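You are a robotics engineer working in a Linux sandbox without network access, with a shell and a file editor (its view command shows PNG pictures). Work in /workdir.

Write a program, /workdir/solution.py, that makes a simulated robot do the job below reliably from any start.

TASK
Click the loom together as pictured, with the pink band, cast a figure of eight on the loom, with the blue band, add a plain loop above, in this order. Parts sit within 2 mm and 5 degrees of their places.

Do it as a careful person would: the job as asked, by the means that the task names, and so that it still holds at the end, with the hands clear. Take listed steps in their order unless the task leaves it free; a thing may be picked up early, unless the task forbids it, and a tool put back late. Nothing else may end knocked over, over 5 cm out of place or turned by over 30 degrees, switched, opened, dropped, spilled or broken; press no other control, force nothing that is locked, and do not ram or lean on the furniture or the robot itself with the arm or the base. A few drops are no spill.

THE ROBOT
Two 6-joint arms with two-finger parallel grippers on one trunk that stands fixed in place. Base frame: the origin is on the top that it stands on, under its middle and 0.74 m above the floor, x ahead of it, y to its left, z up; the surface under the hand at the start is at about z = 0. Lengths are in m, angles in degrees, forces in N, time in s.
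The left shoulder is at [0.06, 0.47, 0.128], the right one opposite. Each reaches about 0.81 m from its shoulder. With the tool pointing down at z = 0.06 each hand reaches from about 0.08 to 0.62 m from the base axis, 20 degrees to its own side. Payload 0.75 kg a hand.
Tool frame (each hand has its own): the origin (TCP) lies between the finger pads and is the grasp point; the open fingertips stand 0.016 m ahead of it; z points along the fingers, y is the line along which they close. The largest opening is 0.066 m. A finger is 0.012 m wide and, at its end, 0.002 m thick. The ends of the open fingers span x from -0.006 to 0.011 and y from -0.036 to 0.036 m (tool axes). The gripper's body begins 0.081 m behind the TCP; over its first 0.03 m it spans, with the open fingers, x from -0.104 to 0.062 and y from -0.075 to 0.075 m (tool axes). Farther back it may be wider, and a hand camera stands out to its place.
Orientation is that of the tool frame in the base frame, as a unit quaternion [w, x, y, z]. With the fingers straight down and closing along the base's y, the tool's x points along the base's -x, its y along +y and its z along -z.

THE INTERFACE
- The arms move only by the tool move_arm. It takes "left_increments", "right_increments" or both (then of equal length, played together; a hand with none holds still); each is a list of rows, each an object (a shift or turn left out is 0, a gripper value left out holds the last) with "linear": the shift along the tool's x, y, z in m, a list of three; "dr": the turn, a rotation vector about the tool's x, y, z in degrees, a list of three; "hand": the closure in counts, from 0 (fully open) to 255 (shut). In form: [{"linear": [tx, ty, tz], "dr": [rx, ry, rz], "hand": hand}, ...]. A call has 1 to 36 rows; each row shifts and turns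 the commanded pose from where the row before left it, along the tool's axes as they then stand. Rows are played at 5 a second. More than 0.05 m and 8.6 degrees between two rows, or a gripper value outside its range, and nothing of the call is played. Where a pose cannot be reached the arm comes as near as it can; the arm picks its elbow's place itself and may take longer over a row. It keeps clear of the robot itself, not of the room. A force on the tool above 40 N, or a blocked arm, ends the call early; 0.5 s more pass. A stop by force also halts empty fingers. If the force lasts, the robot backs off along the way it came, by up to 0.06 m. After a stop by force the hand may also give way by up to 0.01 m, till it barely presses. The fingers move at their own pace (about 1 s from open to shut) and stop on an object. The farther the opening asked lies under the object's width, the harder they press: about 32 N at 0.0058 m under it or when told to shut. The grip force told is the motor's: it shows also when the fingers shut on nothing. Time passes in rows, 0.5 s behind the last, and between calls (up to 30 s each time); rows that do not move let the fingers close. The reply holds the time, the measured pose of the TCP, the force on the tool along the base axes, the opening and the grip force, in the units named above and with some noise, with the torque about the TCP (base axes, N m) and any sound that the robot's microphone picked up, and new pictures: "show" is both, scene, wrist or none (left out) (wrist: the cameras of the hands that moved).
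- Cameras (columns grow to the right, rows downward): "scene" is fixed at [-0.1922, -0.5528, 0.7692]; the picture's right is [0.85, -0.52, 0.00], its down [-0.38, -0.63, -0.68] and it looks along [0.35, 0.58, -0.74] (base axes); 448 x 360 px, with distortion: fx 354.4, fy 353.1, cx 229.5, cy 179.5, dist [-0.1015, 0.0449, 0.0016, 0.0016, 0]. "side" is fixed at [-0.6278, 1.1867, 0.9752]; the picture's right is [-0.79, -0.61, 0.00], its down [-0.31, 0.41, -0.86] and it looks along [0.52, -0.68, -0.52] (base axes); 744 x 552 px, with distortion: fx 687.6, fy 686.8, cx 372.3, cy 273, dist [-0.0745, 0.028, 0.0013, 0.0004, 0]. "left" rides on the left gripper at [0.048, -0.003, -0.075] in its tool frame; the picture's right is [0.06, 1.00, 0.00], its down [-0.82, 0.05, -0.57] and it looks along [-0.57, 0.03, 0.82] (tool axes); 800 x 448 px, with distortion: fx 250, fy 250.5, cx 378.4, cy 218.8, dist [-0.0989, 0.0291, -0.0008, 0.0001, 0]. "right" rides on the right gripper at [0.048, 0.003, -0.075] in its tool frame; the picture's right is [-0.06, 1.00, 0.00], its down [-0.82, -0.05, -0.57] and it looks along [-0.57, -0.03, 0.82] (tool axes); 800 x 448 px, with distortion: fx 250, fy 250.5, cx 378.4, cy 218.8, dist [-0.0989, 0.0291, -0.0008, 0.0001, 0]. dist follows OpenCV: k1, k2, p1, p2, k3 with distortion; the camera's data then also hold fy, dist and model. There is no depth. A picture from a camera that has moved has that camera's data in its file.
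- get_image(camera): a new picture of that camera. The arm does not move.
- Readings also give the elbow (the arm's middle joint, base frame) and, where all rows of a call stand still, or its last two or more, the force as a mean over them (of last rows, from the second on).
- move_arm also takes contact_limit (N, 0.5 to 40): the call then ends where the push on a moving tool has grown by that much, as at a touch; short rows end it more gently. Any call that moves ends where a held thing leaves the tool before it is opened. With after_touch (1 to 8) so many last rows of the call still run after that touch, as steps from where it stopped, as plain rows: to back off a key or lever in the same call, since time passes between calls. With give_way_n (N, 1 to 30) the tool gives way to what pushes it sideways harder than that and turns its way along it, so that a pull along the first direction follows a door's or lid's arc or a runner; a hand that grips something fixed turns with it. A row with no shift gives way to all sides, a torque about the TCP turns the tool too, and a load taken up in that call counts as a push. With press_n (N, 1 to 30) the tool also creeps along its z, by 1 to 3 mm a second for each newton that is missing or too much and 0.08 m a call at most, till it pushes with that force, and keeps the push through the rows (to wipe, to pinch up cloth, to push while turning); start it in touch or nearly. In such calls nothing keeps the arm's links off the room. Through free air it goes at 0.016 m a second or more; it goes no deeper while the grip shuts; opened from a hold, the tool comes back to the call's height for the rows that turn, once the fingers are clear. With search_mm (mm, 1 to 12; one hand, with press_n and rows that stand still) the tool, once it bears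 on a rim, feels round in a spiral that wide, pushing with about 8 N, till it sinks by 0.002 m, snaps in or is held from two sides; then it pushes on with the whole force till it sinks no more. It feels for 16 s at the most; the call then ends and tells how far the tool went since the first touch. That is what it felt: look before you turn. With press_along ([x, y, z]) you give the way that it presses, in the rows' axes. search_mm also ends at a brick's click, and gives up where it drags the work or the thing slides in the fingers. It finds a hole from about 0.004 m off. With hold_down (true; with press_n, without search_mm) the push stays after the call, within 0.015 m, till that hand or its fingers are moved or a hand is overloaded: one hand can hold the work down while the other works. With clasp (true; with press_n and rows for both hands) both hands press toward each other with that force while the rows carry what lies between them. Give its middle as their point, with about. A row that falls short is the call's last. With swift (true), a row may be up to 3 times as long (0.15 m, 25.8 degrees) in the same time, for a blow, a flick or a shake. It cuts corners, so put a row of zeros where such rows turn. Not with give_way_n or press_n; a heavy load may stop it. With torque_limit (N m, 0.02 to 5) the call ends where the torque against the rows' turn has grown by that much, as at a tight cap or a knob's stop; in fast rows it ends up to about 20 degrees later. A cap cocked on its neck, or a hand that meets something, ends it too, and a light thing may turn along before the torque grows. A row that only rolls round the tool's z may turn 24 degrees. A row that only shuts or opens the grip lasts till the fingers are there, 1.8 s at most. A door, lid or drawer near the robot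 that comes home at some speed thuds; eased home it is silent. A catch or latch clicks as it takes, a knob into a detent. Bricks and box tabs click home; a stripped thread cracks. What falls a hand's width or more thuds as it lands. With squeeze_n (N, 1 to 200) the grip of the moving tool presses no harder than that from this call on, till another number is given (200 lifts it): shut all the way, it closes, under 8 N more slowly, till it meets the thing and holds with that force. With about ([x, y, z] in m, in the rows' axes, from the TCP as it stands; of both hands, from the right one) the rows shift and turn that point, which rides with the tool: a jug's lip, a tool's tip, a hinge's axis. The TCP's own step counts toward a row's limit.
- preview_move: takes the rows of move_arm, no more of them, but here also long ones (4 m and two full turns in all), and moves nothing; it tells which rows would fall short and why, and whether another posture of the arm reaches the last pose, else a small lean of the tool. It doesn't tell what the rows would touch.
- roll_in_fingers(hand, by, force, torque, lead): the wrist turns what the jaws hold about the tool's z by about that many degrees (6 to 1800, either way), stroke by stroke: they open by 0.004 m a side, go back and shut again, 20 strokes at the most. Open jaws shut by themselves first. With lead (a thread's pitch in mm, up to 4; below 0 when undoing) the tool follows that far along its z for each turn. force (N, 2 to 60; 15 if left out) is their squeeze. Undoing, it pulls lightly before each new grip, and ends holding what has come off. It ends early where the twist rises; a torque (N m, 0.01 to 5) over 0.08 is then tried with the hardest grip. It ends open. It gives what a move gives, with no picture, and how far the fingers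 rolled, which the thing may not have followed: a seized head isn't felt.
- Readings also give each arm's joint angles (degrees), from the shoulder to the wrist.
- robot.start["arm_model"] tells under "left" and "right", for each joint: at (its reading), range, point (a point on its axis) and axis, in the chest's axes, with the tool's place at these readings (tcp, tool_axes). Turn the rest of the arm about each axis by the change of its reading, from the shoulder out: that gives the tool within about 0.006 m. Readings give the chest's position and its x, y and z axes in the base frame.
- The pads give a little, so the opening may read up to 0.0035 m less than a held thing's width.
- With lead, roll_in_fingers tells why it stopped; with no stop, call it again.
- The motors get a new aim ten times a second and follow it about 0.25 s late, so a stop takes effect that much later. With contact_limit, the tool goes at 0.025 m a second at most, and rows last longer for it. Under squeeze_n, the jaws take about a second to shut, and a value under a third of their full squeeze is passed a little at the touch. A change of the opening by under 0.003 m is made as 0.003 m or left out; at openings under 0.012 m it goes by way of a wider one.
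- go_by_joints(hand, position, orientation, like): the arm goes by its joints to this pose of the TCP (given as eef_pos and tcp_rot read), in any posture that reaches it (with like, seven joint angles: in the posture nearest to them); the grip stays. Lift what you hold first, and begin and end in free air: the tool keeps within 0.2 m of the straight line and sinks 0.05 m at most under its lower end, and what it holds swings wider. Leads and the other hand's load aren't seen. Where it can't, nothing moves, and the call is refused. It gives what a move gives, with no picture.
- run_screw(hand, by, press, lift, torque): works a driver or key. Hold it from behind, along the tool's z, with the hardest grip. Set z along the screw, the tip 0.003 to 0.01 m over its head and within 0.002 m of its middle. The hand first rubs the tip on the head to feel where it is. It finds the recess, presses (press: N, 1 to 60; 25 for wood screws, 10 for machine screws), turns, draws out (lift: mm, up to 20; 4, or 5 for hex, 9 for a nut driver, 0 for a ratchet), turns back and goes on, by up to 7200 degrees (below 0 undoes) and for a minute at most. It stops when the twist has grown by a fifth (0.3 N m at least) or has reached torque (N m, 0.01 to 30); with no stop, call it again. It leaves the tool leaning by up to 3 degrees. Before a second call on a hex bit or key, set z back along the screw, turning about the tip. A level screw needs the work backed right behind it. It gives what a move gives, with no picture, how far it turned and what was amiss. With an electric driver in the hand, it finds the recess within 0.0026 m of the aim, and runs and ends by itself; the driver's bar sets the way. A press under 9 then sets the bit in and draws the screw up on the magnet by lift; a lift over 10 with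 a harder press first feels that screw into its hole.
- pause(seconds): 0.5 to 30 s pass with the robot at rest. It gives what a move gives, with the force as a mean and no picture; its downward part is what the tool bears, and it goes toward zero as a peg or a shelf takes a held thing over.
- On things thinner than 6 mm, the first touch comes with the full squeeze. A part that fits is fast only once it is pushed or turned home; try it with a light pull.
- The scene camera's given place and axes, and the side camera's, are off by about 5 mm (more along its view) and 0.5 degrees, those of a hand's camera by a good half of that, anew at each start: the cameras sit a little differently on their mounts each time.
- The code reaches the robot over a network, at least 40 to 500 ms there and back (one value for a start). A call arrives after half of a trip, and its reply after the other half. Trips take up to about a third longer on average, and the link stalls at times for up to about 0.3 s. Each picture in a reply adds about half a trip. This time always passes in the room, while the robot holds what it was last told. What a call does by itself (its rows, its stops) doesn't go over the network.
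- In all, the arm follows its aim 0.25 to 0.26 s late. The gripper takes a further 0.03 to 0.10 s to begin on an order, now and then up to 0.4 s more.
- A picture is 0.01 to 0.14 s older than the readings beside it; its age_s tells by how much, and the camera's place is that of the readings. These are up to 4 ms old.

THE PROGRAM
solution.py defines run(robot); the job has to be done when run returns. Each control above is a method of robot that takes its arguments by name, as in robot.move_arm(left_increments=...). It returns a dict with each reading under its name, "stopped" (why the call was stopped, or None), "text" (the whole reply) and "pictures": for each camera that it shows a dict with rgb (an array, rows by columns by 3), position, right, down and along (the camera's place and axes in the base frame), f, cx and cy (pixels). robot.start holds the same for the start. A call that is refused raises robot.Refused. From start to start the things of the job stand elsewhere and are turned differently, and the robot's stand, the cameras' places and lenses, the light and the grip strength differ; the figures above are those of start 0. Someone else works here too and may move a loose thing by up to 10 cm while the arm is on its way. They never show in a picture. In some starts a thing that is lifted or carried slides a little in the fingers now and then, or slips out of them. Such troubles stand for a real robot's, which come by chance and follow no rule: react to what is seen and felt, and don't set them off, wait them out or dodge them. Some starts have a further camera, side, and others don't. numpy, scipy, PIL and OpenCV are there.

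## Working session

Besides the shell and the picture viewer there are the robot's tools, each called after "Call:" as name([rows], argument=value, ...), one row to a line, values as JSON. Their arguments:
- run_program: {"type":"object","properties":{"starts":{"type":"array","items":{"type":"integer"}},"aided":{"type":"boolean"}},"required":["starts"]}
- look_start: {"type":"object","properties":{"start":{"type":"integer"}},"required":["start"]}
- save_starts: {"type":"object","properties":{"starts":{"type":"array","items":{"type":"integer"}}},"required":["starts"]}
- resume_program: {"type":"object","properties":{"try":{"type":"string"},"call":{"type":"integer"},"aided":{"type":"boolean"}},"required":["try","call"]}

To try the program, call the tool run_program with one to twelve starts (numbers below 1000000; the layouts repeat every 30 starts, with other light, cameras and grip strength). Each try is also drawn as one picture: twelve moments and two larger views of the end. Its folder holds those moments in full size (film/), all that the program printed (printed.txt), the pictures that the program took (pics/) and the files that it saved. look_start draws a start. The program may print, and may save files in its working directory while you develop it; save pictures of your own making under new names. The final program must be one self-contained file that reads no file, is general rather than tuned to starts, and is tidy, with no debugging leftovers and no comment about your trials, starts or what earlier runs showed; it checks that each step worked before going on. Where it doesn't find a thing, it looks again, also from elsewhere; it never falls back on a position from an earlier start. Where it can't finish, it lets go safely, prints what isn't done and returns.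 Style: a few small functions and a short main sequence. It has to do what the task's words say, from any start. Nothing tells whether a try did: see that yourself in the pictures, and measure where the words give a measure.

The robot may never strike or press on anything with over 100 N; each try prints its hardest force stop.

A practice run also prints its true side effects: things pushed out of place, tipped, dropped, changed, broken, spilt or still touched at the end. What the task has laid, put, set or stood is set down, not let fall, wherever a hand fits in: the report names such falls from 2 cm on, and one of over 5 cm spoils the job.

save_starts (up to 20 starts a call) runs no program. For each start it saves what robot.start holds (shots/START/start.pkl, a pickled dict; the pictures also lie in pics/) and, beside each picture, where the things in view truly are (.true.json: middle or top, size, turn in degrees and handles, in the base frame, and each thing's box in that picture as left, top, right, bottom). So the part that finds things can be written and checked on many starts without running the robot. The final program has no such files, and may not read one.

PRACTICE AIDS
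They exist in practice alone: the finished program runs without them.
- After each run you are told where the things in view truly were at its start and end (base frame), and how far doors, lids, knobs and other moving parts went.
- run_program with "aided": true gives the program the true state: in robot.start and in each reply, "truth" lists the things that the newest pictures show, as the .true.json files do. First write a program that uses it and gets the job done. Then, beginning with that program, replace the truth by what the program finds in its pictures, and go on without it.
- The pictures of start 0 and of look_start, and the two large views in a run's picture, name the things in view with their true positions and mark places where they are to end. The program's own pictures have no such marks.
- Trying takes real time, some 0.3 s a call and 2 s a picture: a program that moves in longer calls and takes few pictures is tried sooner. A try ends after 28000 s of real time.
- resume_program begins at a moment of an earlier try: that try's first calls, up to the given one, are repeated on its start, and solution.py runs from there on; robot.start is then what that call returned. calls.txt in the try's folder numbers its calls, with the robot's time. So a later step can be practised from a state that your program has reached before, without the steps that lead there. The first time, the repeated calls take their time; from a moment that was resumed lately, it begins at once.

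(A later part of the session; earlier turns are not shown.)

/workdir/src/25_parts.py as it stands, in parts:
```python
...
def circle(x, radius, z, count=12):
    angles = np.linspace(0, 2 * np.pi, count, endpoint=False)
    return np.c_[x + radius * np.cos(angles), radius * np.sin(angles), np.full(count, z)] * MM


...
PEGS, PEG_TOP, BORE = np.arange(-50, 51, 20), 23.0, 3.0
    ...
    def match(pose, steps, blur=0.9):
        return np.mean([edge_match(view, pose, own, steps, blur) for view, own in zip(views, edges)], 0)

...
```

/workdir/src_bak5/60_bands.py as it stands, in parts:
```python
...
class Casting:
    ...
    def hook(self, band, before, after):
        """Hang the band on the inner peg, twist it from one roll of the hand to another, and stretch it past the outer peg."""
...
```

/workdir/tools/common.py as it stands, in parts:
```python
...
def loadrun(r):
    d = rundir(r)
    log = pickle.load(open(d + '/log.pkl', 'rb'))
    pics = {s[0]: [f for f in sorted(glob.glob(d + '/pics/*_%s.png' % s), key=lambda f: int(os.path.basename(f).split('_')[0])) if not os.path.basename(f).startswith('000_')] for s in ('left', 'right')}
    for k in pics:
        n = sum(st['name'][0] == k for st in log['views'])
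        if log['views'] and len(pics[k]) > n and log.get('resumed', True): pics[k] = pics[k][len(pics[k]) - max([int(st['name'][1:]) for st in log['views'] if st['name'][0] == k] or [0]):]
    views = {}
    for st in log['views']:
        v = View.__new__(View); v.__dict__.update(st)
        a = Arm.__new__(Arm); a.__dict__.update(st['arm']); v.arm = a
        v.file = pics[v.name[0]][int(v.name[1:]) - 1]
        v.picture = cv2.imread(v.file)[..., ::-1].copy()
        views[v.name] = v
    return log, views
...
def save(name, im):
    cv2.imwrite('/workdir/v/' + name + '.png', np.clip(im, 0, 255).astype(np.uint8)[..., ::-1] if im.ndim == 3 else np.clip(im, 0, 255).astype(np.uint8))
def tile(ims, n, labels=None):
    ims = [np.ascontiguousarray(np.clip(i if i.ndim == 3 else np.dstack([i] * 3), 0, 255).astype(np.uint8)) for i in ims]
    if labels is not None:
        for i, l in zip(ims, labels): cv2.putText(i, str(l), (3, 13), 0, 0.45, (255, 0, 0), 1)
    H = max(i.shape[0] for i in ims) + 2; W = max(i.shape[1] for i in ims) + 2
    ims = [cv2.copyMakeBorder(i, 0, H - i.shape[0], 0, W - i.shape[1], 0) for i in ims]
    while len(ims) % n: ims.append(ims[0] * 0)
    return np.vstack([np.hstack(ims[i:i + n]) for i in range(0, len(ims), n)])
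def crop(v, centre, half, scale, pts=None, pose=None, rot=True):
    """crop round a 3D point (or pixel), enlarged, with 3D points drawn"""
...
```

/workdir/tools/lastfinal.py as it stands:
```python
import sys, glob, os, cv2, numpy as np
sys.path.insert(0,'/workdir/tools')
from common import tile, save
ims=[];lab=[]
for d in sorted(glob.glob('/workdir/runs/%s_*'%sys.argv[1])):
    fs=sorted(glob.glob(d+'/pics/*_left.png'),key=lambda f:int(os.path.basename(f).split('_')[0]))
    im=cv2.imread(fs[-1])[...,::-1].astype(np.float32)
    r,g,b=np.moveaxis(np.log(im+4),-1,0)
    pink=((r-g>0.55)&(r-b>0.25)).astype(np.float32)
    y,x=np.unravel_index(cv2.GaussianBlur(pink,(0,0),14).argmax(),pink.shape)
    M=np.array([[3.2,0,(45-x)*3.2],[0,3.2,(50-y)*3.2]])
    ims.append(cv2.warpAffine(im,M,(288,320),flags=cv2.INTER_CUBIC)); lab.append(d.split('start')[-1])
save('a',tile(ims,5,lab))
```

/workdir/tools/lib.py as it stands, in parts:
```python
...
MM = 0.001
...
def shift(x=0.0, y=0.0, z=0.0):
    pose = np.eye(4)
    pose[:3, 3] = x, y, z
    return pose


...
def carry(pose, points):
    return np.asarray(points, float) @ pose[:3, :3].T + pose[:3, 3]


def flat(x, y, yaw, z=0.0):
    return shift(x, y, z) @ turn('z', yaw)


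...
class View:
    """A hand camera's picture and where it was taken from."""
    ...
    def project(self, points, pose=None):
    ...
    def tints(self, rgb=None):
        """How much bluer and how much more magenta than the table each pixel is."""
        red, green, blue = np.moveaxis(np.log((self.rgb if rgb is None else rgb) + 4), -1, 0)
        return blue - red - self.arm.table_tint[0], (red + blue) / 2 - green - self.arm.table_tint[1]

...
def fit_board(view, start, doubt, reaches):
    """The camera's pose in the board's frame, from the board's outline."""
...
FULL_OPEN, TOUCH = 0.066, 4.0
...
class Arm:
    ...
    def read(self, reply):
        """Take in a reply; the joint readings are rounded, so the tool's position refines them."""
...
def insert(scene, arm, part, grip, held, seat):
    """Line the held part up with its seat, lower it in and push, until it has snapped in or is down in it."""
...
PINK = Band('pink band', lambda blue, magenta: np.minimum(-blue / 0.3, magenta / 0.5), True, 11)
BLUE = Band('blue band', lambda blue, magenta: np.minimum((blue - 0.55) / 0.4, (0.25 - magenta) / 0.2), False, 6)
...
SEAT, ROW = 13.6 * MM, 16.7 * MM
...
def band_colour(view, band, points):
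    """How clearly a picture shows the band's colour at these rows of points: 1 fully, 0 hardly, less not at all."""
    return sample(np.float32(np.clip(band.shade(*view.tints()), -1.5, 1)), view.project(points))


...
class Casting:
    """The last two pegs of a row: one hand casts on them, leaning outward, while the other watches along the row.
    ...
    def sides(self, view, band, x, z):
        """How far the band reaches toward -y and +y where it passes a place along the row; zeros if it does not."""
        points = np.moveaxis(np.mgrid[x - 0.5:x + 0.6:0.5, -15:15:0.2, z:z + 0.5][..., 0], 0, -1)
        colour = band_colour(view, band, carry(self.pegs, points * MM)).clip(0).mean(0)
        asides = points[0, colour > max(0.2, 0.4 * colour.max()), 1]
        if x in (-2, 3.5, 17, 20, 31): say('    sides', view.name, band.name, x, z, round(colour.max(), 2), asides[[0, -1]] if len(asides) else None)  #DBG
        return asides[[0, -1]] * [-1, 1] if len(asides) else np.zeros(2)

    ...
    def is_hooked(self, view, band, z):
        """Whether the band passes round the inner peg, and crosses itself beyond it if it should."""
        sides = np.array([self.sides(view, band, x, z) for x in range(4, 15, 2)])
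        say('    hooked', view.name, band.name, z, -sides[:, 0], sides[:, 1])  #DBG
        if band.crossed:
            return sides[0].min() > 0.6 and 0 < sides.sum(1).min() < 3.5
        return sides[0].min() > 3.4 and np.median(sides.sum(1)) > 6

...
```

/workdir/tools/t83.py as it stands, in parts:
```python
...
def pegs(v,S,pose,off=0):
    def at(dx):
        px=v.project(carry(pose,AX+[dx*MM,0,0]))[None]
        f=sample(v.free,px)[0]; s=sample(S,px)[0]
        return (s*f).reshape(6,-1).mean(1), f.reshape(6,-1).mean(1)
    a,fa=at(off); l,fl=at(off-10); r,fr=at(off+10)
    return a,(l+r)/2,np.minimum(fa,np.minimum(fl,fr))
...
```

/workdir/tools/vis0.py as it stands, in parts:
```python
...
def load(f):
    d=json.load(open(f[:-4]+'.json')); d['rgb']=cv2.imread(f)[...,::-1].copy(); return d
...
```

Call:
run_program(starts=[110,111,112,113,114,115,116,117,118,119])

```text
start 110: the program ran to its end; ended at 2582 s after 1526 calls; force stops 1, the hardest at 40 N; side effects: none; picture: runs/064_start110/film.png
truly, at the start (base frame, m): cross piece middle [0.14, 0.011, 0.005], turned 178.0 degrees; cross piece middle [0.371, -0.086, 0.005], turned 104.0 degrees; cross piece middle [0.348, -0.255, 0.005], turned 70.0 degrees; cross piece middle [0.239, -0.158, 0.005], turned -171.0 degrees; peg bar middle [0.18, 0.327, 0.004], turned 154.0 degrees; peg bar middle [0.294, 0.239, 0.004], turned 160.0 degrees; peg bar middle [0.391, 0.16, 0.004], turned 103.0 degrees; peg bar middle [0.361, 0.383, 0.004], turned 123.0 degrees; loom board middle [0.235, 0.07, 0.009], turned -90.0 degrees; cast-on chart middle [0.499, -0.15, 0.089], turned -90.0 degrees; leaflet middle [0.535, 0.231, 0.133], turned -90.0 degrees
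truly, at the end (base frame, m): cross piece middle [0.235, 0.16, 0.019], turned 89.0 degrees; cross piece middle [0.235, 0.04, 0.019], turned 90.0 degrees; cross piece middle [0.235, -0.02, 0.019], turned 90.0 degrees; cross piece middle [0.235, 0.1, 0.019], turned -91.0 degrees; peg bar middle [0.252, 0.13, 0.026], turned -90.0 degrees; peg bar middle [0.252, 0.01, 0.026], turned -90.0 degrees; peg bar middle [0.218, 0.01, 0.026], turned -90.0 degrees; peg bar middle [0.218, 0.13, 0.026], turned -90.0 degrees; pink band middle [0.252, -0.031, 0.026]; loom board middle [0.235, 0.07, 0.009], turned -90.0 degrees; blue band middle [0.252, -0.031, 0.03]; notebook middle [0.535, -0.49, 0.007], turned -82.0 degrees; leaflet middle [0.535, 0.231, 0.133], turned -90.0 degrees; cast-on chart middle [0.499, -0.15, 0.089], turned -90.0 degrees

start 111: the program ran to its end; ended at 1489 s after 1133 calls; force stops 0; side effects: none; picture: runs/064_start111/film.png
truly, at the start (base frame, m): cross piece middle [0.276, -0.155, 0.005], turned 154.0 degrees; cross piece middle [0.337, -0.155, 0.005], turned -150.0 degrees; cross piece middle [0.411, -0.266, 0.005], turned 61.0 degrees; cross piece middle [0.165, -0.117, 0.005], turned -140.0 degrees; peg bar middle [0.107, 0.163, 0.004], turned -101.0 degrees; peg bar middle [0.316, 0.347, 0.004], turned -82.0 degrees; peg bar middle [0.386, 0.251, 0.004], turned 115.0 degrees; peg bar middle [0.193, 0.063, 0.004], turned -58.0 degrees; loom board middle [0.285, 0.07, 0.009], turned -90.0 degrees; leaflet middle [0.61, 0.274, 0.133], turned -87.0 degrees; cast-on chart middle [0.549, -0.15, 0.089], turned -90.0 degrees
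truly, at the end (base frame, m): cross piece middle [0.285, 0.04, 0.019], turned 90.0 degrees; cross piece middle [0.285, 0.1, 0.019], turned -90.0 degrees; cross piece middle [0.285, -0.02, 0.019], turned 90.0 degrees; cross piece middle [0.285, 0.16, 0.019], turned 90.0 degrees; peg bar middle [0.302, 0.01, 0.026], turned -90.0 degrees; peg bar middle [0.302, 0.13, 0.026], turned -90.0 degrees; peg bar middle [0.268, 0.13, 0.026], turned -90.0 degrees; peg bar middle [0.268, 0.01, 0.026], turned -90.0 degrees; pink band middle [0.301, -0.031, 0.027]; loom board middle [0.285, 0.07, 0.009], turned -90.0 degrees; blue band middle [0.301, -0.03, 0.03]; notebook middle [0.585, -0.49, 0.007], turned -82.0 degrees; leaflet middle [0.61, 0.274, 0.133], turned -87.0 degrees

start 112: the program ran to its end; ended at 1151 s after 859 calls; force stops 0; side effects: none; picture: runs/064_start112/film.png
truly, at the start (base frame, m): cross piece middle [0.387, -0.202, 0.005], turned 165.0 degrees; cross piece middle [0.102, -0.051, 0.005], turned -68.0 degrees; cross piece middle [0.235, -0.447, 0.005], turned -30.0 degrees; cross piece middle [0.041, -0.257, 0.005], turned 128.0 degrees; peg bar middle [0.308, 0.244, 0.004], turned -179.0 degrees; peg bar middle [0.341, 0.196, 0.004], turned -9.0 degrees; peg bar middle [0.033, 0.134, 0.004], turned -102.0 degrees; peg bar middle [0.363, 0.099, 0.004], turned 163.0 degrees; loom board middle [0.235, -0.03, 0.009], turned -90.0 degrees; cast-on chart middle [0.499, -0.25, 0.089], turned -90.0 degrees; leaflet middle [0.559, 0.179, 0.133], turned -89.0 degrees
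truly, at the end (base frame, m): cross piece middle [0.235, 0.0, 0.019], turned 90.0 degrees; cross piece middle [0.235, -0.12, 0.019], turned -90.0 degrees; cross piece middle [0.235, -0.06, 0.019], turned -90.0 degrees; cross piece middle [0.235, 0.06, 0.019], turned 90.0 degrees; peg bar middle [0.252, 0.03, 0.026], turned -90.0 degrees; peg bar middle [0.218, 0.03, 0.026], turned -90.0 degrees; peg bar middle [0.218, -0.09, 0.026], turned -90.0 degrees; peg bar middle [0.252, -0.09, 0.026], turned -90.0 degrees; pink band middle [0.252, -0.13, 0.026]; loom board middle [0.235, -0.03, 0.009], turned -90.0 degrees; cast-on chart middle [0.499, -0.25, 0.089], turned -90.0 degrees; notebook middle [0.535, -0.59, 0.007], turned -82.0 degrees; leaflet middle [0.559, 0.179, 0.133], turned -89.0 degrees
Stopped, as the pink band does not lie as it should. Not done: the pink figure of eight, the blue loop.

start 113: the program ran to its end; ended at 1546 s after 1130 calls; force stops 0; side effects: none; picture: runs/064_start113/film.png
truly, at the start (base frame, m): cross piece middle [0.124, -0.173, 0.005], turned -159.0 degrees; cross piece middle [0.139, -0.284, 0.005], turned -166.0 degrees; cross piece middle [0.304, -0.119, 0.005], turned -142.0 degrees; cross piece middle [0.304, -0.286, 0.005], turned 97.0 degrees; peg bar middle [0.129, -0.078, 0.004], turned -108.0 degrees; peg bar middle [0.035, 0.099, 0.004], turned -17.0 degrees; peg bar middle [0.339, 0.142, 0.004], turned 98.0 degrees; peg bar middle [0.256, 0.241, 0.004], turned -115.0 degrees; loom board middle [0.235, -0.08, 0.009], turned -90.0 degrees; cast-on chart middle [0.499, -0.3, 0.089], turned -90.0 degrees; leaflet middle [0.514, 0.197, 0.133], turned -86.0 degrees; notebook middle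 [0.535, -0.64, 0.007], turned -82.0 degrees
truly, at the end (base frame, m): cross piece middle [0.235, -0.17, 0.019], turned -89.0 degrees; cross piece middle [0.235, -0.11, 0.019], turned -90.0 degrees; cross piece middle [0.235, 0.01, 0.019], turned -90.0 degrees; cross piece middle [0.235, -0.05, 0.019], turned 90.0 degrees; peg bar middle [0.218, -0.14, 0.026], turned -90.0 degrees; peg bar middle [0.252, -0.14, 0.026], turned -90.0 degrees; peg bar middle [0.218, -0.02, 0.026], turned -90.0 degrees; peg bar middle [0.252, -0.02, 0.026], turned -90.0 degrees; pink band middle [0.252, -0.181, 0.026]; loom board middle [0.235, -0.08, 0.009], turned -90.0 degrees; blue band middle [0.252, -0.18, 0.03]; cast-on chart middle [0.499, -0.3, 0.089], turned -90.0 degrees; notebook middle [0.535, -0.64, 0.007], turned -82.0 degrees; leaflet middle [0.514, 0.197, 0.133], turned -86.0 degrees

start 114: the program ran to its end; ended at 1910 s after 1345 calls; force stops 0; side effects: none; picture: runs/064_start114/film.png
truly, at the start (base frame, m): cross piece middle [0.238, -0.361, 0.005], turned -135.0 degrees; cross piece middle [0.092, -0.185, 0.005], turned -36.0 degrees; cross piece middle [0.295, -0.25, 0.005], turned -145.0 degrees; cross piece middle [0.018, -0.281, 0.005], turned -127.0 degrees; peg bar middle [0.208, 0.168, 0.004], turned -88.0 degrees; peg bar middle [0.086, 0.193, 0.004], turned 143.0 degrees; peg bar middle [0.09, -0.027, 0.004], turned -103.0 degrees; peg bar middle [0.254, 0.001, 0.004], turned -101.0 degrees; loom board middle [0.185, -0.08, 0.009], turned -90.0 degrees; cast-on chart middle [0.449, -0.3, 0.089], turned -90.0 degrees; leaflet middle [0.501, 0.121, 0.133], turned -87.0 degrees; notebook middle [0.485, -0.64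, 0.007], turned -82.0 degrees
truly, at the end (base frame, m): cross piece middle [0.185, -0.11, 0.019], turned -90.0 degrees; cross piece middle [0.185, 0.01, 0.019], turned -90.0 degrees; cross piece middle [0.185, -0.05, 0.019], turned -90.0 degrees; cross piece middle [0.185, -0.17, 0.019], turned -90.0 degrees; peg bar middle [0.202, -0.02, 0.026], turned -90.0 degrees; peg bar middle [0.168, -0.02, 0.026], turned -90.0 degrees; peg bar middle [0.202, -0.14, 0.026], turned -90.0 degrees; peg bar middle [0.168, -0.14, 0.026], turned -90.0 degrees; pink band middle [0.202, -0.181, 0.025]; loom board middle [0.185, -0.08, 0.009], turned -90.0 degrees; blue band middle [0.202, -0.18, 0.03]; cast-on chart middle [0.449, -0.3, 0.089], turned -90.0 degrees; notebook middle [0.485, -0.64, 0.007], turned -82.0 degrees; leaflet middle [0.501, 0.121, 0.133], turned -87.0 degrees

start 115: the program ran to its end; ended at 3573 s after 1759 calls; force stops 0; side effects: none; picture: runs/064_start115/film.png
truly, at the start (base frame, m): cross piece middle [0.378, -0.111, 0.005], turned -178.0 degrees; cross piece middle [0.215, -0.188, 0.005], turned 54.0 degrees; cross piece middle [0.42, 0.141, 0.005], turned -180.0 degrees; cross piece middle [0.343, -0.214, 0.005], turned -160.0 degrees; peg bar middle [0.398, 0.266, 0.004], turned 92.0 degrees; peg bar middle [0.34, 0.145, 0.006], turned 83.0 degrees; peg bar middle [0.076, 0.142, 0.004], turned 10.0 degrees; peg bar middle [0.277, 0.257, 0.004], turned -102.0 degrees; loom board middle [0.235, 0.02, 0.009], turned -90.0 degrees; cast-on chart middle [0.499, -0.2, 0.089], turned -90.0 degrees; leaflet middle [0.563, 0.21, 0.133], turned -91.0 degrees
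truly, at the end (base frame, m): cross piece middle [0.235, -0.07, 0.019], turned -90.0 degrees; cross piece middle [0.235, 0.05, 0.019], turned 90.0 degrees; cross piece middle [0.235, 0.11, 0.019], turned -91.0 degrees; cross piece middle [0.235, -0.01, 0.019], turned -90.0 degrees; peg bar middle [0.218, 0.08, 0.026], turned -90.0 degrees; peg bar middle [0.218, -0.04, 0.026], turned -90.0 degrees; peg bar middle [0.252, 0.08, 0.026], turned -90.0 degrees; peg bar middle [0.252, -0.04, 0.026], turned -90.0 degrees; pink band middle [0.252, -0.081, 0.024]; loom board middle [0.235, 0.02, 0.009], turned -90.0 degrees; blue band middle [0.252, -0.08, 0.03]; notebook middle [0.535, -0.54, 0.007], turned -82.0 degrees; cast-on chart middle [0.499, -0.2, 0.089], turned -90.0 degrees; leaflet middle [0.563, 0.21, 0.133], turned -91.0 degrees

start 116: the program ran to its end; ended at 1320 s after 971 calls; force stops 0; side effects: none; picture: runs/064_start116/film.png
truly, at the start (base frame, m): cross piece middle [0.096, -0.093, 0.005], turned 163.0 degrees; cross piece middle [0.402, -0.238, 0.005], turned -135.0 degrees; cross piece middle [0.356, -0.149, 0.005], turned -62.0 degrees; cross piece middle [0.362, -0.061, 0.005], turned -28.0 degrees; peg bar middle [0.351, 0.289, 0.004], turned -140.0 degrees; peg bar middle [0.233, 0.36, 0.004], turned -24.0 degrees; peg bar middle [0.157, 0.172, 0.004], turned 9.0 degrees; peg bar middle [0.396, 0.181, 0.004], turned -143.0 degrees; loom board middle [0.285, 0.07, 0.009], turned -90.0 degrees; cast-on chart middle [0.549, -0.15, 0.089], turned -90.0 degrees; leaflet middle [0.587, 0.24, 0.133], turned -89.0 degrees
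truly, at the end (base frame, m): cross piece middle [0.285, 0.16, 0.019], turned 90.0 degrees; cross piece middle [0.285, -0.02, 0.019], turned -90.0 degrees; cross piece middle [0.285, 0.1, 0.019], turned 90.0 degrees; cross piece middle [0.285, 0.04, 0.019], turned -90.0 degrees; peg bar middle [0.302, 0.01, 0.026], turned -90.0 degrees; peg bar middle [0.302, 0.13, 0.026], turned -90.0 degrees; peg bar middle [0.268, 0.01, 0.026], turned -90.0 degrees; peg bar middle [0.268, 0.13, 0.026], turned -90.0 degrees; pink band middle [0.302, -0.031, 0.026]; loom board middle [0.285, 0.07, 0.009], turned -90.0 degrees; blue band middle [0.302, -0.03, 0.03]; notebook middle [0.585, -0.49, 0.007], turned -82.0 degrees; leaflet middle [0.587, 0.24, 0.133], turned -89.0 degrees

start 117: the program ran to its end; ended at 2645 s after 1614 calls; force stops 0; side effects: none; picture: runs/064_start117/film.png
truly, at the start (base frame, m): cross piece middle [0.253, -0.23, 0.005], turned -47.0 degrees; cross piece middle [0.256, -0.308, 0.005], turned 169.0 degrees; cross piece middle [0.38, -0.138, 0.005], turned 20.0 degrees; cross piece middle [0.399, -0.054, 0.005], turned 165.0 degrees; peg bar middle [0.106, 0.323, 0.004], turned 11.0 degrees; peg bar middle [0.158, 0.214, 0.004], turned -126.0 degrees; peg bar middle [0.343, 0.375, 0.004], turned -97.0 degrees; peg bar middle [0.35, 0.165, 0.004], turned -50.0 degrees; loom board middle [0.235, 0.02, 0.009], turned -90.0 degrees; cast-on chart middle [0.499, -0.2, 0.089], turned -90.0 degrees; leaflet middle [0.543, 0.223, 0.133], turned -85.0 degrees
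truly, at the end (base frame, m): cross piece middle [0.235, 0.05, 0.019], turned -90.0 degrees; cross piece middle [0.235, 0.11, 0.019], turned 91.0 degrees; cross piece middle [0.235, -0.01, 0.019], turned 90.0 degrees; cross piece middle [0.235, -0.07, 0.019], turned 90.0 degrees; peg bar middle [0.252, 0.08, 0.026], turned -90.0 degrees; peg bar middle [0.218, 0.08, 0.026], turned -90.0 degrees; peg bar middle [0.252, -0.04, 0.026], turned -90.0 degrees; peg bar middle [0.218, -0.04, 0.026], turned -90.0 degrees; pink band middle [0.252, -0.081, 0.024]; loom board middle [0.235, 0.02, 0.009], turned -90.0 degrees; blue band middle [0.252, -0.08, 0.03]; notebook middle [0.535, -0.54, 0.007], turned -82.0 degrees; cast-on chart middle [0.499, -0.2, 0.089], turned -90.0 degrees; leaflet middle [0.543, 0.223, 0.133], turned -85.0 degrees

start 118: the program ran to its end; ended at 1336 s after 891 calls; force stops 0; side effects: none; picture: runs/064_start118/film.png
truly, at the start (base frame, m): cross piece middle [0.329, -0.08, 0.005], turned -102.0 degrees; cross piece middle [0.313, -0.207, 0.005], turned -66.0 degrees; cross piece middle [0.106, -0.227, 0.005], turned 75.0 degrees; cross piece middle [0.08, -0.128, 0.005], turned 20.0 degrees; peg bar middle [0.102, 0.146, 0.004], turned 78.0 degrees; peg bar middle [0.223, 0.271, 0.004], turned 47.0 degrees; peg bar middle [0.351, 0.235, 0.004], turned -128.0 degrees; peg bar middle [0.012, 0.229, 0.004], turned 99.0 degrees; loom board middle [0.235, 0.02, 0.009], turned -90.0 degrees; cast-on chart middle [0.499, -0.2, 0.089], turned -90.0 degrees; leaflet middle [0.528, 0.182, 0.133], turned -92.0 degrees
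truly, at the end (base frame, m): cross piece middle [0.235, 0.11, 0.019], turned -90.0 degrees; cross piece middle [0.235, 0.05, 0.019], turned -90.0 degrees; cross piece middle [0.235, -0.07, 0.019], turned 90.0 degrees; cross piece middle [0.235, -0.01, 0.019], turned 90.0 degrees; peg bar middle [0.218, -0.04, 0.026], turned -90.0 degrees; peg bar middle [0.218, 0.08, 0.026], turned -90.0 degrees; peg bar middle [0.252, 0.08, 0.026], turned -90.0 degrees; peg bar middle [0.252, -0.04, 0.026], turned -90.0 degrees; pink band middle [0.258, -0.451, 0.217]; loom board middle [0.235, 0.02, 0.009], turned -90.0 degrees; notebook middle [0.535, -0.54, 0.007], turned -82.0 degrees; cast-on chart middle [0.499, -0.2, 0.089], turned -90.0 degrees; leaflet middle [0.528, 0.182, 0.133], turned -92.0 degrees
Stopped, as the pink band could not be taken from the stand. Not done: the pink figure of eight, the blue loop.

start 119: the program ran to its end; ended at 1588 s after 1239 calls; force stops 0; side effects: none; picture: runs/064_start119/film.png
truly, at the start (base frame, m): cross piece middle [0.12, -0.267, 0.005], turned -174.0 degrees; cross piece middle [0.096, -0.056, 0.005], turned 168.0 degrees; cross piece middle [0.365, -0.147, 0.005], turned 70.0 degrees; cross piece middle [0.063, -0.23, 0.005], turned -150.0 degrees; peg bar middle [0.367, 0.334, 0.004], turned 76.0 degrees; peg bar middle [0.294, 0.363, 0.004], turned -103.0 degrees; peg bar middle [0.37, 0.156, 0.004], turned 116.0 degrees; peg bar middle [0.124, 0.299, 0.004], turned -101.0 degrees; loom board middle [0.235, 0.02, 0.009], turned -90.0 degrees; blue band middle [0.345, -0.006, 0.015]; leaflet middle [0.533, 0.191, 0.133], turned -92.0 degrees; cast-on chart middle [0.499, -0.2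, 0.089], turned -90.0 degrees
truly, at the end (base frame, m): cross piece middle [0.235, -0.07, 0.019], turned -90.0 degrees; cross piece middle [0.235, 0.11, 0.019], turned 90.0 degrees; cross piece middle [0.235, -0.01, 0.019], turned 90.0 degrees; cross piece middle [0.235, 0.05, 0.019], turned -90.0 degrees; peg bar middle [0.218, 0.08, 0.026], turned -90.0 degrees; peg bar middle [0.252, 0.08, 0.026], turned -90.0 degrees; peg bar middle [0.218, -0.04, 0.026], turned -90.0 degrees; peg bar middle [0.252, -0.04, 0.026], turned -90.0 degrees; pink band middle [0.252, -0.081, 0.025]; loom board middle [0.235, 0.02, 0.009], turned -90.0 degrees; blue band middle [0.252, -0.08, 0.031]; notebook middle [0.535, -0.54, 0.007], turned -82.0 degrees; cast-on chart middle [0.499, -0.2, 0.089], turned -90.0 degrees; leaflet middle [0.533, 0.191, 0.133], turned -92.0 degrees
```

```bash
cd /workdir
python tools/lastfinal.py 064; ls runs/064_start118/pics | sort -n | tail -14 | tr '\n' ' '; echo; ls runs/064_start112/pics | sort -n | tail -14| tr '\n' ' '; tail -3 runs/064_start118/calls.txt | cut -c1-200
```

```text
896_right.json 896_right.png 903_left.json 903_left.png 914_left.json 914_left.png 932_left.json 932_left.png 939_right.json 939_right.png 943_right.json 943_right.png 947_right.json 947_right.png 
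881_left.json 881_left.png 894_left.json 894_left.png 897_left.json 897_left.png 901_left.json 901_left.png 905_left.json 905_left.png 908_left.json 908_left.png 910_left.json 910_left.png 889 1329.8 s preview_move
890 1333.9 s move_arm
891 1335.9 s move_arm
```

View /workdir/v/a.png

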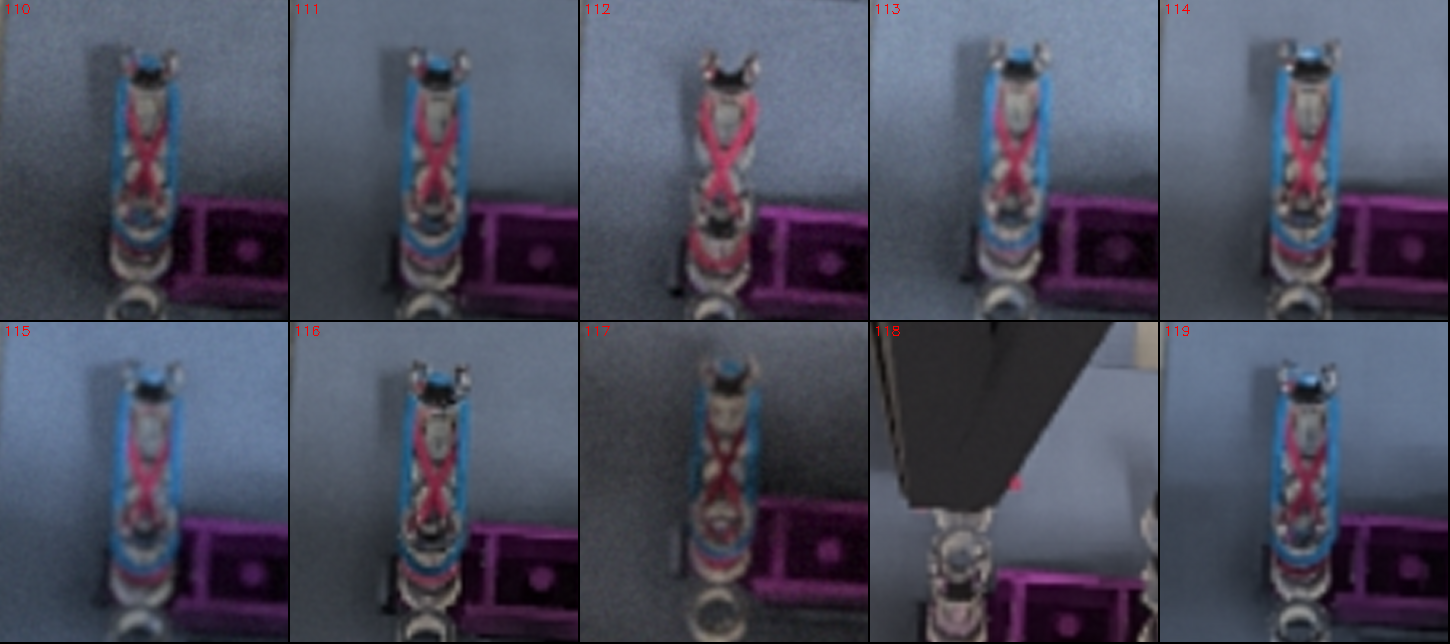

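```bash
cd /workdir && cat > /tmp/m.py <<'EOF'
import sys, glob, os, cv2, numpy as np
sys.path.insert(0,'/workdir/tools')
from common import tile, save
d='/workdir/runs/'+sys.argv[1]; a,b=int(sys.argv[2]),int(sys.argv[3])
fs=[f for f in sorted(glob.glob(d+'/pics/*.png'),key=lambda f:int(os.path.basename(f).split('_')[0])) if a<=int(os.path.basename(f).split('_')[0])<=b]
ims=[];lab=[]
for f in fs:
    im=cv2.imread(f)[...,::-1].astype(np.float32)
    r,g,bb=np.moveaxis(np.log(im+4),-1,0)
    pink=((r-g>0.55)&(r-bb>0.25)).astype(np.float32)
    y,x=np.unravel_index(cv2.GaussianBlur(pink,(0,0),14).argmax(),pink.shape) if pink.sum()>3 else (250,400)
    s=float(sys.argv[4]) if len(sys.argv)>4 else 2.4
    M=np.array([[s,0,144-x*s],[0,s,160-y*s]])
    ims.append(cv2.warpAffine(im,M,(288,320),flags=cv2.INTER_CUBIC)); lab.append(os.path.basename(f)[:-4])
save('a',tile(ims,5,lab))
EOF
ls runs/064_start118/pics | grep png | sort -n | tail -16 | tr '\n' ' '; python /tmp/m.py 064_start118 850 950
```

```text
765_left.png 780_left.png 809_left.png 823_left.png 845_right.png 858_right.png 872_right.png 877_right.png 881_right.png 896_right.png 903_left.png 914_left.png 932_left.png 939_right.png 943_right.png 947_right.png 
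```

View /workdir/v/a.png

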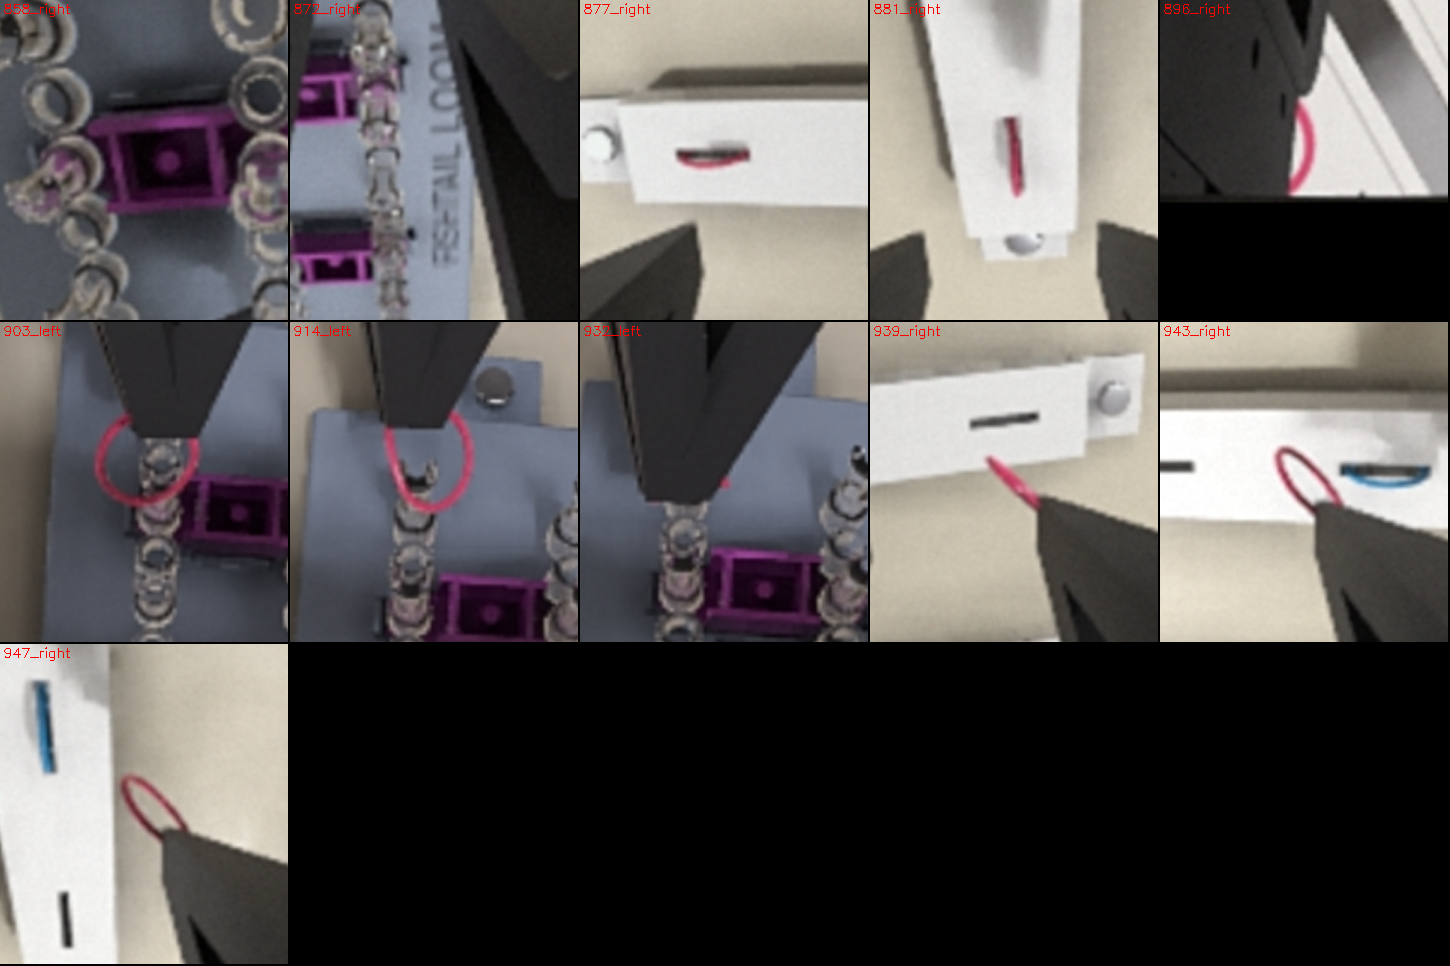

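```bash
cd /workdir; python /tmp/m.py 064_start112 868 912 4; cat runs/064_start112/pics/910_left.json | cut -c1-600
```

```text
{"position": [0.2535, -0.0717, 0.139], "right": [-0.9963, -0.0697, 0.049], "down": [-0.0698, 0.9976, 0.002], "along": [-0.049, -0.0014, -0.9988], "f": 250.0, "cx": 378.4, "cy": 218.8, "fy": 250.5, "dist": [-0.0989, 0.0291, -0.0008, 0.0001, 0], "model": "radial", "age_s": 0.086}
```

View /workdir/v/a.png

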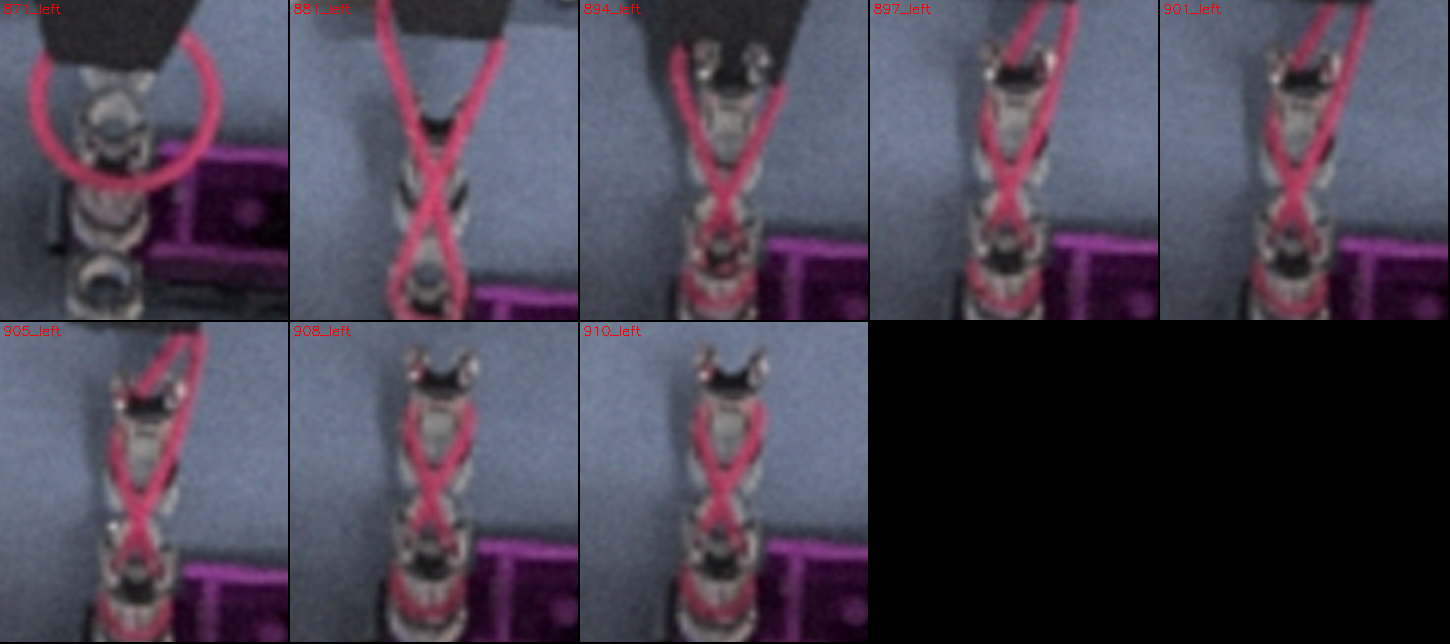

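```bash
cd /workdir && cat > tools/finalviews.py <<'EOF'
from common import *
class FakeArm: pass
def num(f): return int(os.path.basename(f).split('_')[0])
def fview(f, tint):
    j=json.load(open(f[:-4]+'.json')); j['rgb']=cv2.imread(f)[...,::-1].copy()
    a=FakeArm(); a.joints=np.zeros(6); a.width=FULL_OPEN; a.table_tint=tint
    cam=shift(*j['position']); cam[:3,:3]=Rotation.from_matrix(np.c_[j['right'],j['down'],j['along']]).as_matrix()
    a.mount=shift(0.048,-0.003,-0.075); a.mount[:3,:3]=Rotation.from_matrix(np.c_[[0.06,1,0],[-0.82,0.05,-0.57],[-0.57,0.03,0.82]]).as_matrix()
    a.pose=cam@inv(a.mount); v=View(a,j); v.name=os.path.basename(f)[:-4]; return v
def tint_of(fs):
    return np.median(np.concatenate([np.reshape([t[:150:4,200:600:4] for t in fview(f,np.zeros(2)).tints()],(2,-1)) for f in fs[1:7]],1),1)
def watch_views(d, board):
    """the left pictures from the watching place, posed by the board's outline"""
    fs=sorted(glob.glob(d+'/pics/*_left.png'),key=num); tint=tint_of(fs)
    last=np.array(json.load(open(fs[-1][:-4]+'.json'))['position']); out=[]
    for f in fs[20:]:
        if norm(np.array(json.load(open(f[:-4]+'.json'))['position'])-last)<0.006:
            v=fview(f,tint); p=inv(board)@v.pose
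            for s,r in ((15,(60,35,20,10,5,3)),(2,(8,4,3))): p,_,n=fit_board(v,p,[s]*3+[s/3]*3,r)
            v.pose=board@p; v.n=n; out.append(v)
    return out
def caster(board):
    c=Casting.__new__(Casting); c.pegs=board@flat(ROW,-0.09,-90,SEAT+PEG_TOP*MM); return c
EOF
cat > tools/t104.py <<'EOF'
from finalviews import *
lib.say=lambda *a:None
b=flat(0.235,-0.03,0); c=caster(b)
for v in watch_views('runs/064_start112',b)[-2:]:
    print(v.name,v.n,[ (x,c.sides(v,PINK,x,-8.8).round(1).tolist()) for x in (4,6,8,10,12,14,17)])
EOF
python tools/t104.py; python - <<'EOF'
import glob,re,numpy as np
for band in ('pink','blue'):
  rows=[]
  for d in sorted(glob.glob('/workdir/runs/05[1345-7]_*')+glob.glob('/workdir/runs/063_*')):
    try: L=[l for l in open(d+'/dbg.txt') if band+' band' in l]
    except: continue
    H=[i for i,l in enumerate(L) if 'hooked' in l]
    if not H or H[-1]+1>=len(L): continue
    n=np.array(re.findall(r'-?\d+\.\d*',L[H[-1]].split('band')[1]),float)[1:]
    m=np.array(re.findall(r'-?\d+\.\d*',L[H[-1]+1].split('[')[-1]),float)
    if len(n)==12 and len(m)==2: rows.append([min(-n[0],n[6]),n[6]-n[0],(n[6:]-n[:6]).min(),np.median(n[6:]-n[:6]),min(-m[0],m[1]),m[1]-m[0]])
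  R=np.array(rows); print(band,len(R)); 
  for k,nm in enumerate(('min4','w4','narrow','medw','min17','w17')): print(' ',nm,np.sort(R[:,k])[[0,1,2,3,len(R)//2,-3,-2,-1]].round(1))
EOF
```

```text
908_left 188 [(4, [2.2, 2.4]), (6, [1.2, 2.4]), (8, [0.6, 1.6]), (10, [1.2, 2.0]), (12, [2.4, 2.8]), (14, [3.2, 3.8]), (17, [3.6, 4.0])]
910_left 186 [(4, [2.4, 2.2]), (6, [1.2, 2.2]), (8, [0.6, 1.6]), (10, [1.2, 1.8]), (12, [2.4, 2.6]), (14, [3.4, 3.6]), (17, [3.8, 3.8])]
pink 22
  min4 [0.  1.  1.8 2.  2.2 2.6 2.6 2.6]
  w4 [0.  3.2 4.4 4.4 5.  5.4 5.4 5.6]
  narrow [0.  1.8 2.  2.  2.4 2.4 2.4 3.2]
  medw [3.6 3.8 3.9 4.1 4.3 4.4 4.6 5.4]
  min17 [3.4 3.4 3.4 3.4 3.8 3.8 4.  8.8]
  w17 [ 7.4  7.4  7.6  7.6  7.8  8.   8.2 17.8]
blue 21
  min4 [3.6 4.  4.  4.  4.2 4.6 4.6 4.8]
  w4 [8.8 8.8 8.8 8.8 9.  9.4 9.6 9.6]
  narrow [8.4 8.4 8.6 8.6 8.8 9.  9.  9.4]
  medw [8.7 8.7 8.7 8.8 9.  9.2 9.3 9.6]
  min17 [3.6 3.6 3.8 4.  4.2 4.4 4.4 4.4]
  w17 [8.2 8.2 8.4 8.4 8.6 8.8 8.8 9.2]
```

```bash
cd /workdir && cat > tools/t105.py <<'EOF'
from finalviews import *
lib.say=lambda *a:None
b=flat(0.235,-0.03,0); c=caster(b)
V=watch_views('runs/064_start112',b); last=V[-1]
for v in V:
    j=json.load(open('runs/064_start112/pics/%s.json'%v.name))
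    p=c.pegs[:3,3]
    print(v.name,v.n,np.array(j['position'])*1e3,(v.project(p)-last.project(p)), last.arm.table_tint)
    w=fview('runs/064_start112/pics/%s.png'%last.name,last.arm.table_tint); w.pose=v.pose
    print('    ',[c.sides(w,PINK,x,-8.8).round(1).tolist() for x in (4,6,8,10,12,14,17)])
EOF
python tools/t105.py
```

```text
836_left 190 [253.8 -71.2 142.1] [1.2  2.87] [-0.09 -0.01]
     [[2.4, -0.4], [1.6, 3.2], [0.4, 2.6], [0.2, 2.2], [1.0, 2.6], [2.4, 3.6], [3.2, 4.6]]
852_left 195 [253.5 -71.4 140.6] [1.07 0.49] [-0.09 -0.01]
     [[2.2, 2.4], [1.0, 2.8], [0.2, 2.0], [0.8, 2.2], [1.8, 3.0], [3.0, 4.0], [3.2, 4.2]]
871_left 181 [253.5 -71.6 139.3] [ 0.41 -0.34] [-0.09 -0.01]
     [[2.2, 2.4], [1.0, 2.4], [0.6, 1.8], [1.2, 2.0], [2.4, 2.8], [3.2, 3.8], [3.6, 4.0]]
881_left 194 [253.5 -71.6 139.2] [ 0.47 -0.32] [-0.09 -0.01]
     [[2.2, 2.4], [1.0, 2.4], [0.6, 1.8], [1.2, 2.0], [2.4, 2.8], [3.2, 3.8], [3.6, 4.0]]
894_left 185 [253.5 -71.7 139.1] [0.24 0.  ] [-0.09 -0.01]
     [[2.4, 2.2], [1.2, 2.4], [0.6, 1.6], [1.2, 2.0], [2.4, 2.8], [3.4, 3.6], [3.6, 3.8]]
897_left 196 [253.5 -71.7 139.1] [ 0.29 -0.11] [-0.09 -0.01]
     [[2.4, 2.4], [1.2, 2.4], [0.6, 1.6], [1.2, 2.0], [2.4, 2.8], [3.4, 3.6], [3.6, 3.8]]
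901_left 184 [253.5 -71.7 139.1] [ 0.27 -0.22] [-0.09 -0.01]
     [[2.4, 2.4], [1.2, 2.2], [0.6, 1.6], [1.2, 2.0], [2.4, 2.8], [3.4, 3.6], [3.6, 3.8]]
905_left 189 [253.5 -71.7 139.1] [0.31 0.03] [-0.09 -0.01]
     [[2.4, 2.2], [1.2, 2.4], [0.6, 1.8], [1.2, 2.0], [2.4, 2.8], [3.4, 3.6], [3.6, 3.8]]
908_left 188 [253.5 -71.7 139.1] [ 0.38 -0.06] [-0.09 -0.01]
     [[2.4, 2.4], [1.2, 2.4], [0.6, 1.8], [1.2, 2.0], [2.4, 2.8], [3.2, 3.8], [3.6, 3.8]]
910_left 186 [253.5 -71.7 139. ] [0. 0.] [-0.09 -0.01]
     [[2.4, 2.2], [1.2, 2.2], [0.6, 1.6], [1.2, 1.8], [2.4, 2.6], [3.4, 3.6], [3.8, 3.8]]
```

```bash
cd /workdir && cat > tools/t106.py <<'EOF'
from common import *
import re
lib.say=lambda *a:None
out=[]
for d in sorted(glob.glob('runs/0[456]*')):
    if not os.path.exists(d+'/dbg.txt') or not os.path.exists(d+'/log.pkl'): continue
    L=open(d+'/dbg.txt').read().split('\n')
    if not any('hooked' in l for l in L): continue
    try: log,V=loadrun(d[5:])
    except Exception as e: print(d,'skip'); continue
    if 'A' not in log['extra']: continue
    for i,l in enumerate(L):
        m=re.match(r'\s+hooked (l\d+) (pink|blue) band (-[\d.]+)',l)
        if m and m.group(1) in V:
            final=' 17 ' not in L[i-1]
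            out.append((d[5:].replace('start','s'),V[m.group(1)],m.group(2),float(m.group(3)),final,log['extra']['A']))
pickle.dump(out,open('v/hook.pkl','wb')); print(len(out))
EOF
python tools/t106.py
cat > tools/t107.py <<'EOF'
from common import *
lib.say=lambda *a:None
D=pickle.load(open('v/hook.pkl','rb')); ims=[];lab=[]; F={}
for r,v,name,z,final,A in D:
    c=Casting.__new__(Casting); c.pegs=A; band=PINK if name=='pink' else BLUE
    old=c.is_hooked(v,band,z)
    arcs=np.array([circle(0,3.4,h,24)[8:17] for h in np.arange(-2,-13,-0.5)])
    behind=band_colour(v,band,carry(A,arcs)).clip(0).mean(1).max()
    S=np.array([c.sides(v,band,x,z) for x in range(4,15,2)]); W=S.sum(1)
    F.setdefault((name,final,bool(old)),[]).append((behind,W.min(),np.median(W)))
    if not old or behind<0.35:
        ims.append(crop(v,carry(A,[0.008,0,-0.006]),(22,36),3.6,rot=False)); lab.append('%s %d%d %.2f'%(r,final,old,behind))
for k,x in F.items():
    x=np.sort(np.array(x),0); print(k,len(x),[x[[0,min(1,len(x)-1),min(2,len(x)-1),len(x)//2,-1],j].round(2) for j in range(3)])
print(len(ims)); save('a',tile(ims[-36:],9,lab[-36:]))
EOF
python tools/t107.py
```

```text
120
('pink', False, True) 30 [array([0.01, 0.51, 0.55, 0.8 , 0.98]), array([1.6, 1.8, 2. , 2.2, 2.6]), array([3.9, 4. , 4. , 4.4, 4.9])]
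('pink', True, True) 29 [array([0.02, 0.47, 0.6 , 0.82, 0.97]), array([1.8, 2. , 2. , 2.2, 3.2]), array([3.8, 3.9, 4. , 4.3, 5.4])]
('blue', False, True) 29 [array([0.  , 0.  , 0.  , 0.05, 0.58]), array([ 9.2,  9.4,  9.6, 10. , 10.8]), array([ 9.4, 10.3, 10.4, 11.3, 11.8])]
('blue', True, True) 29 [array([0.02, 0.03, 0.03, 0.22, 0.79]), array([8.4, 8.4, 8.6, 8.8, 9.4]), array([8.7, 8.7, 8.7, 8.9, 9.6])]
('pink', False, False) 2 [array([0.  , 0.87, 0.87, 0.87, 0.87]), array([0., 0., 0., 0., 0.]), array([2.2, 3.6, 3.6, 3.6, 3.6])]
('blue', False, False) 1 [array([0.15, 0.15, 0.15, 0.15, 0.15]), array([6.8, 6.8, 6.8, 6.8, 6.8]), array([8.3, 8.3, 8.3, 8.3, 8.3])]
50
```

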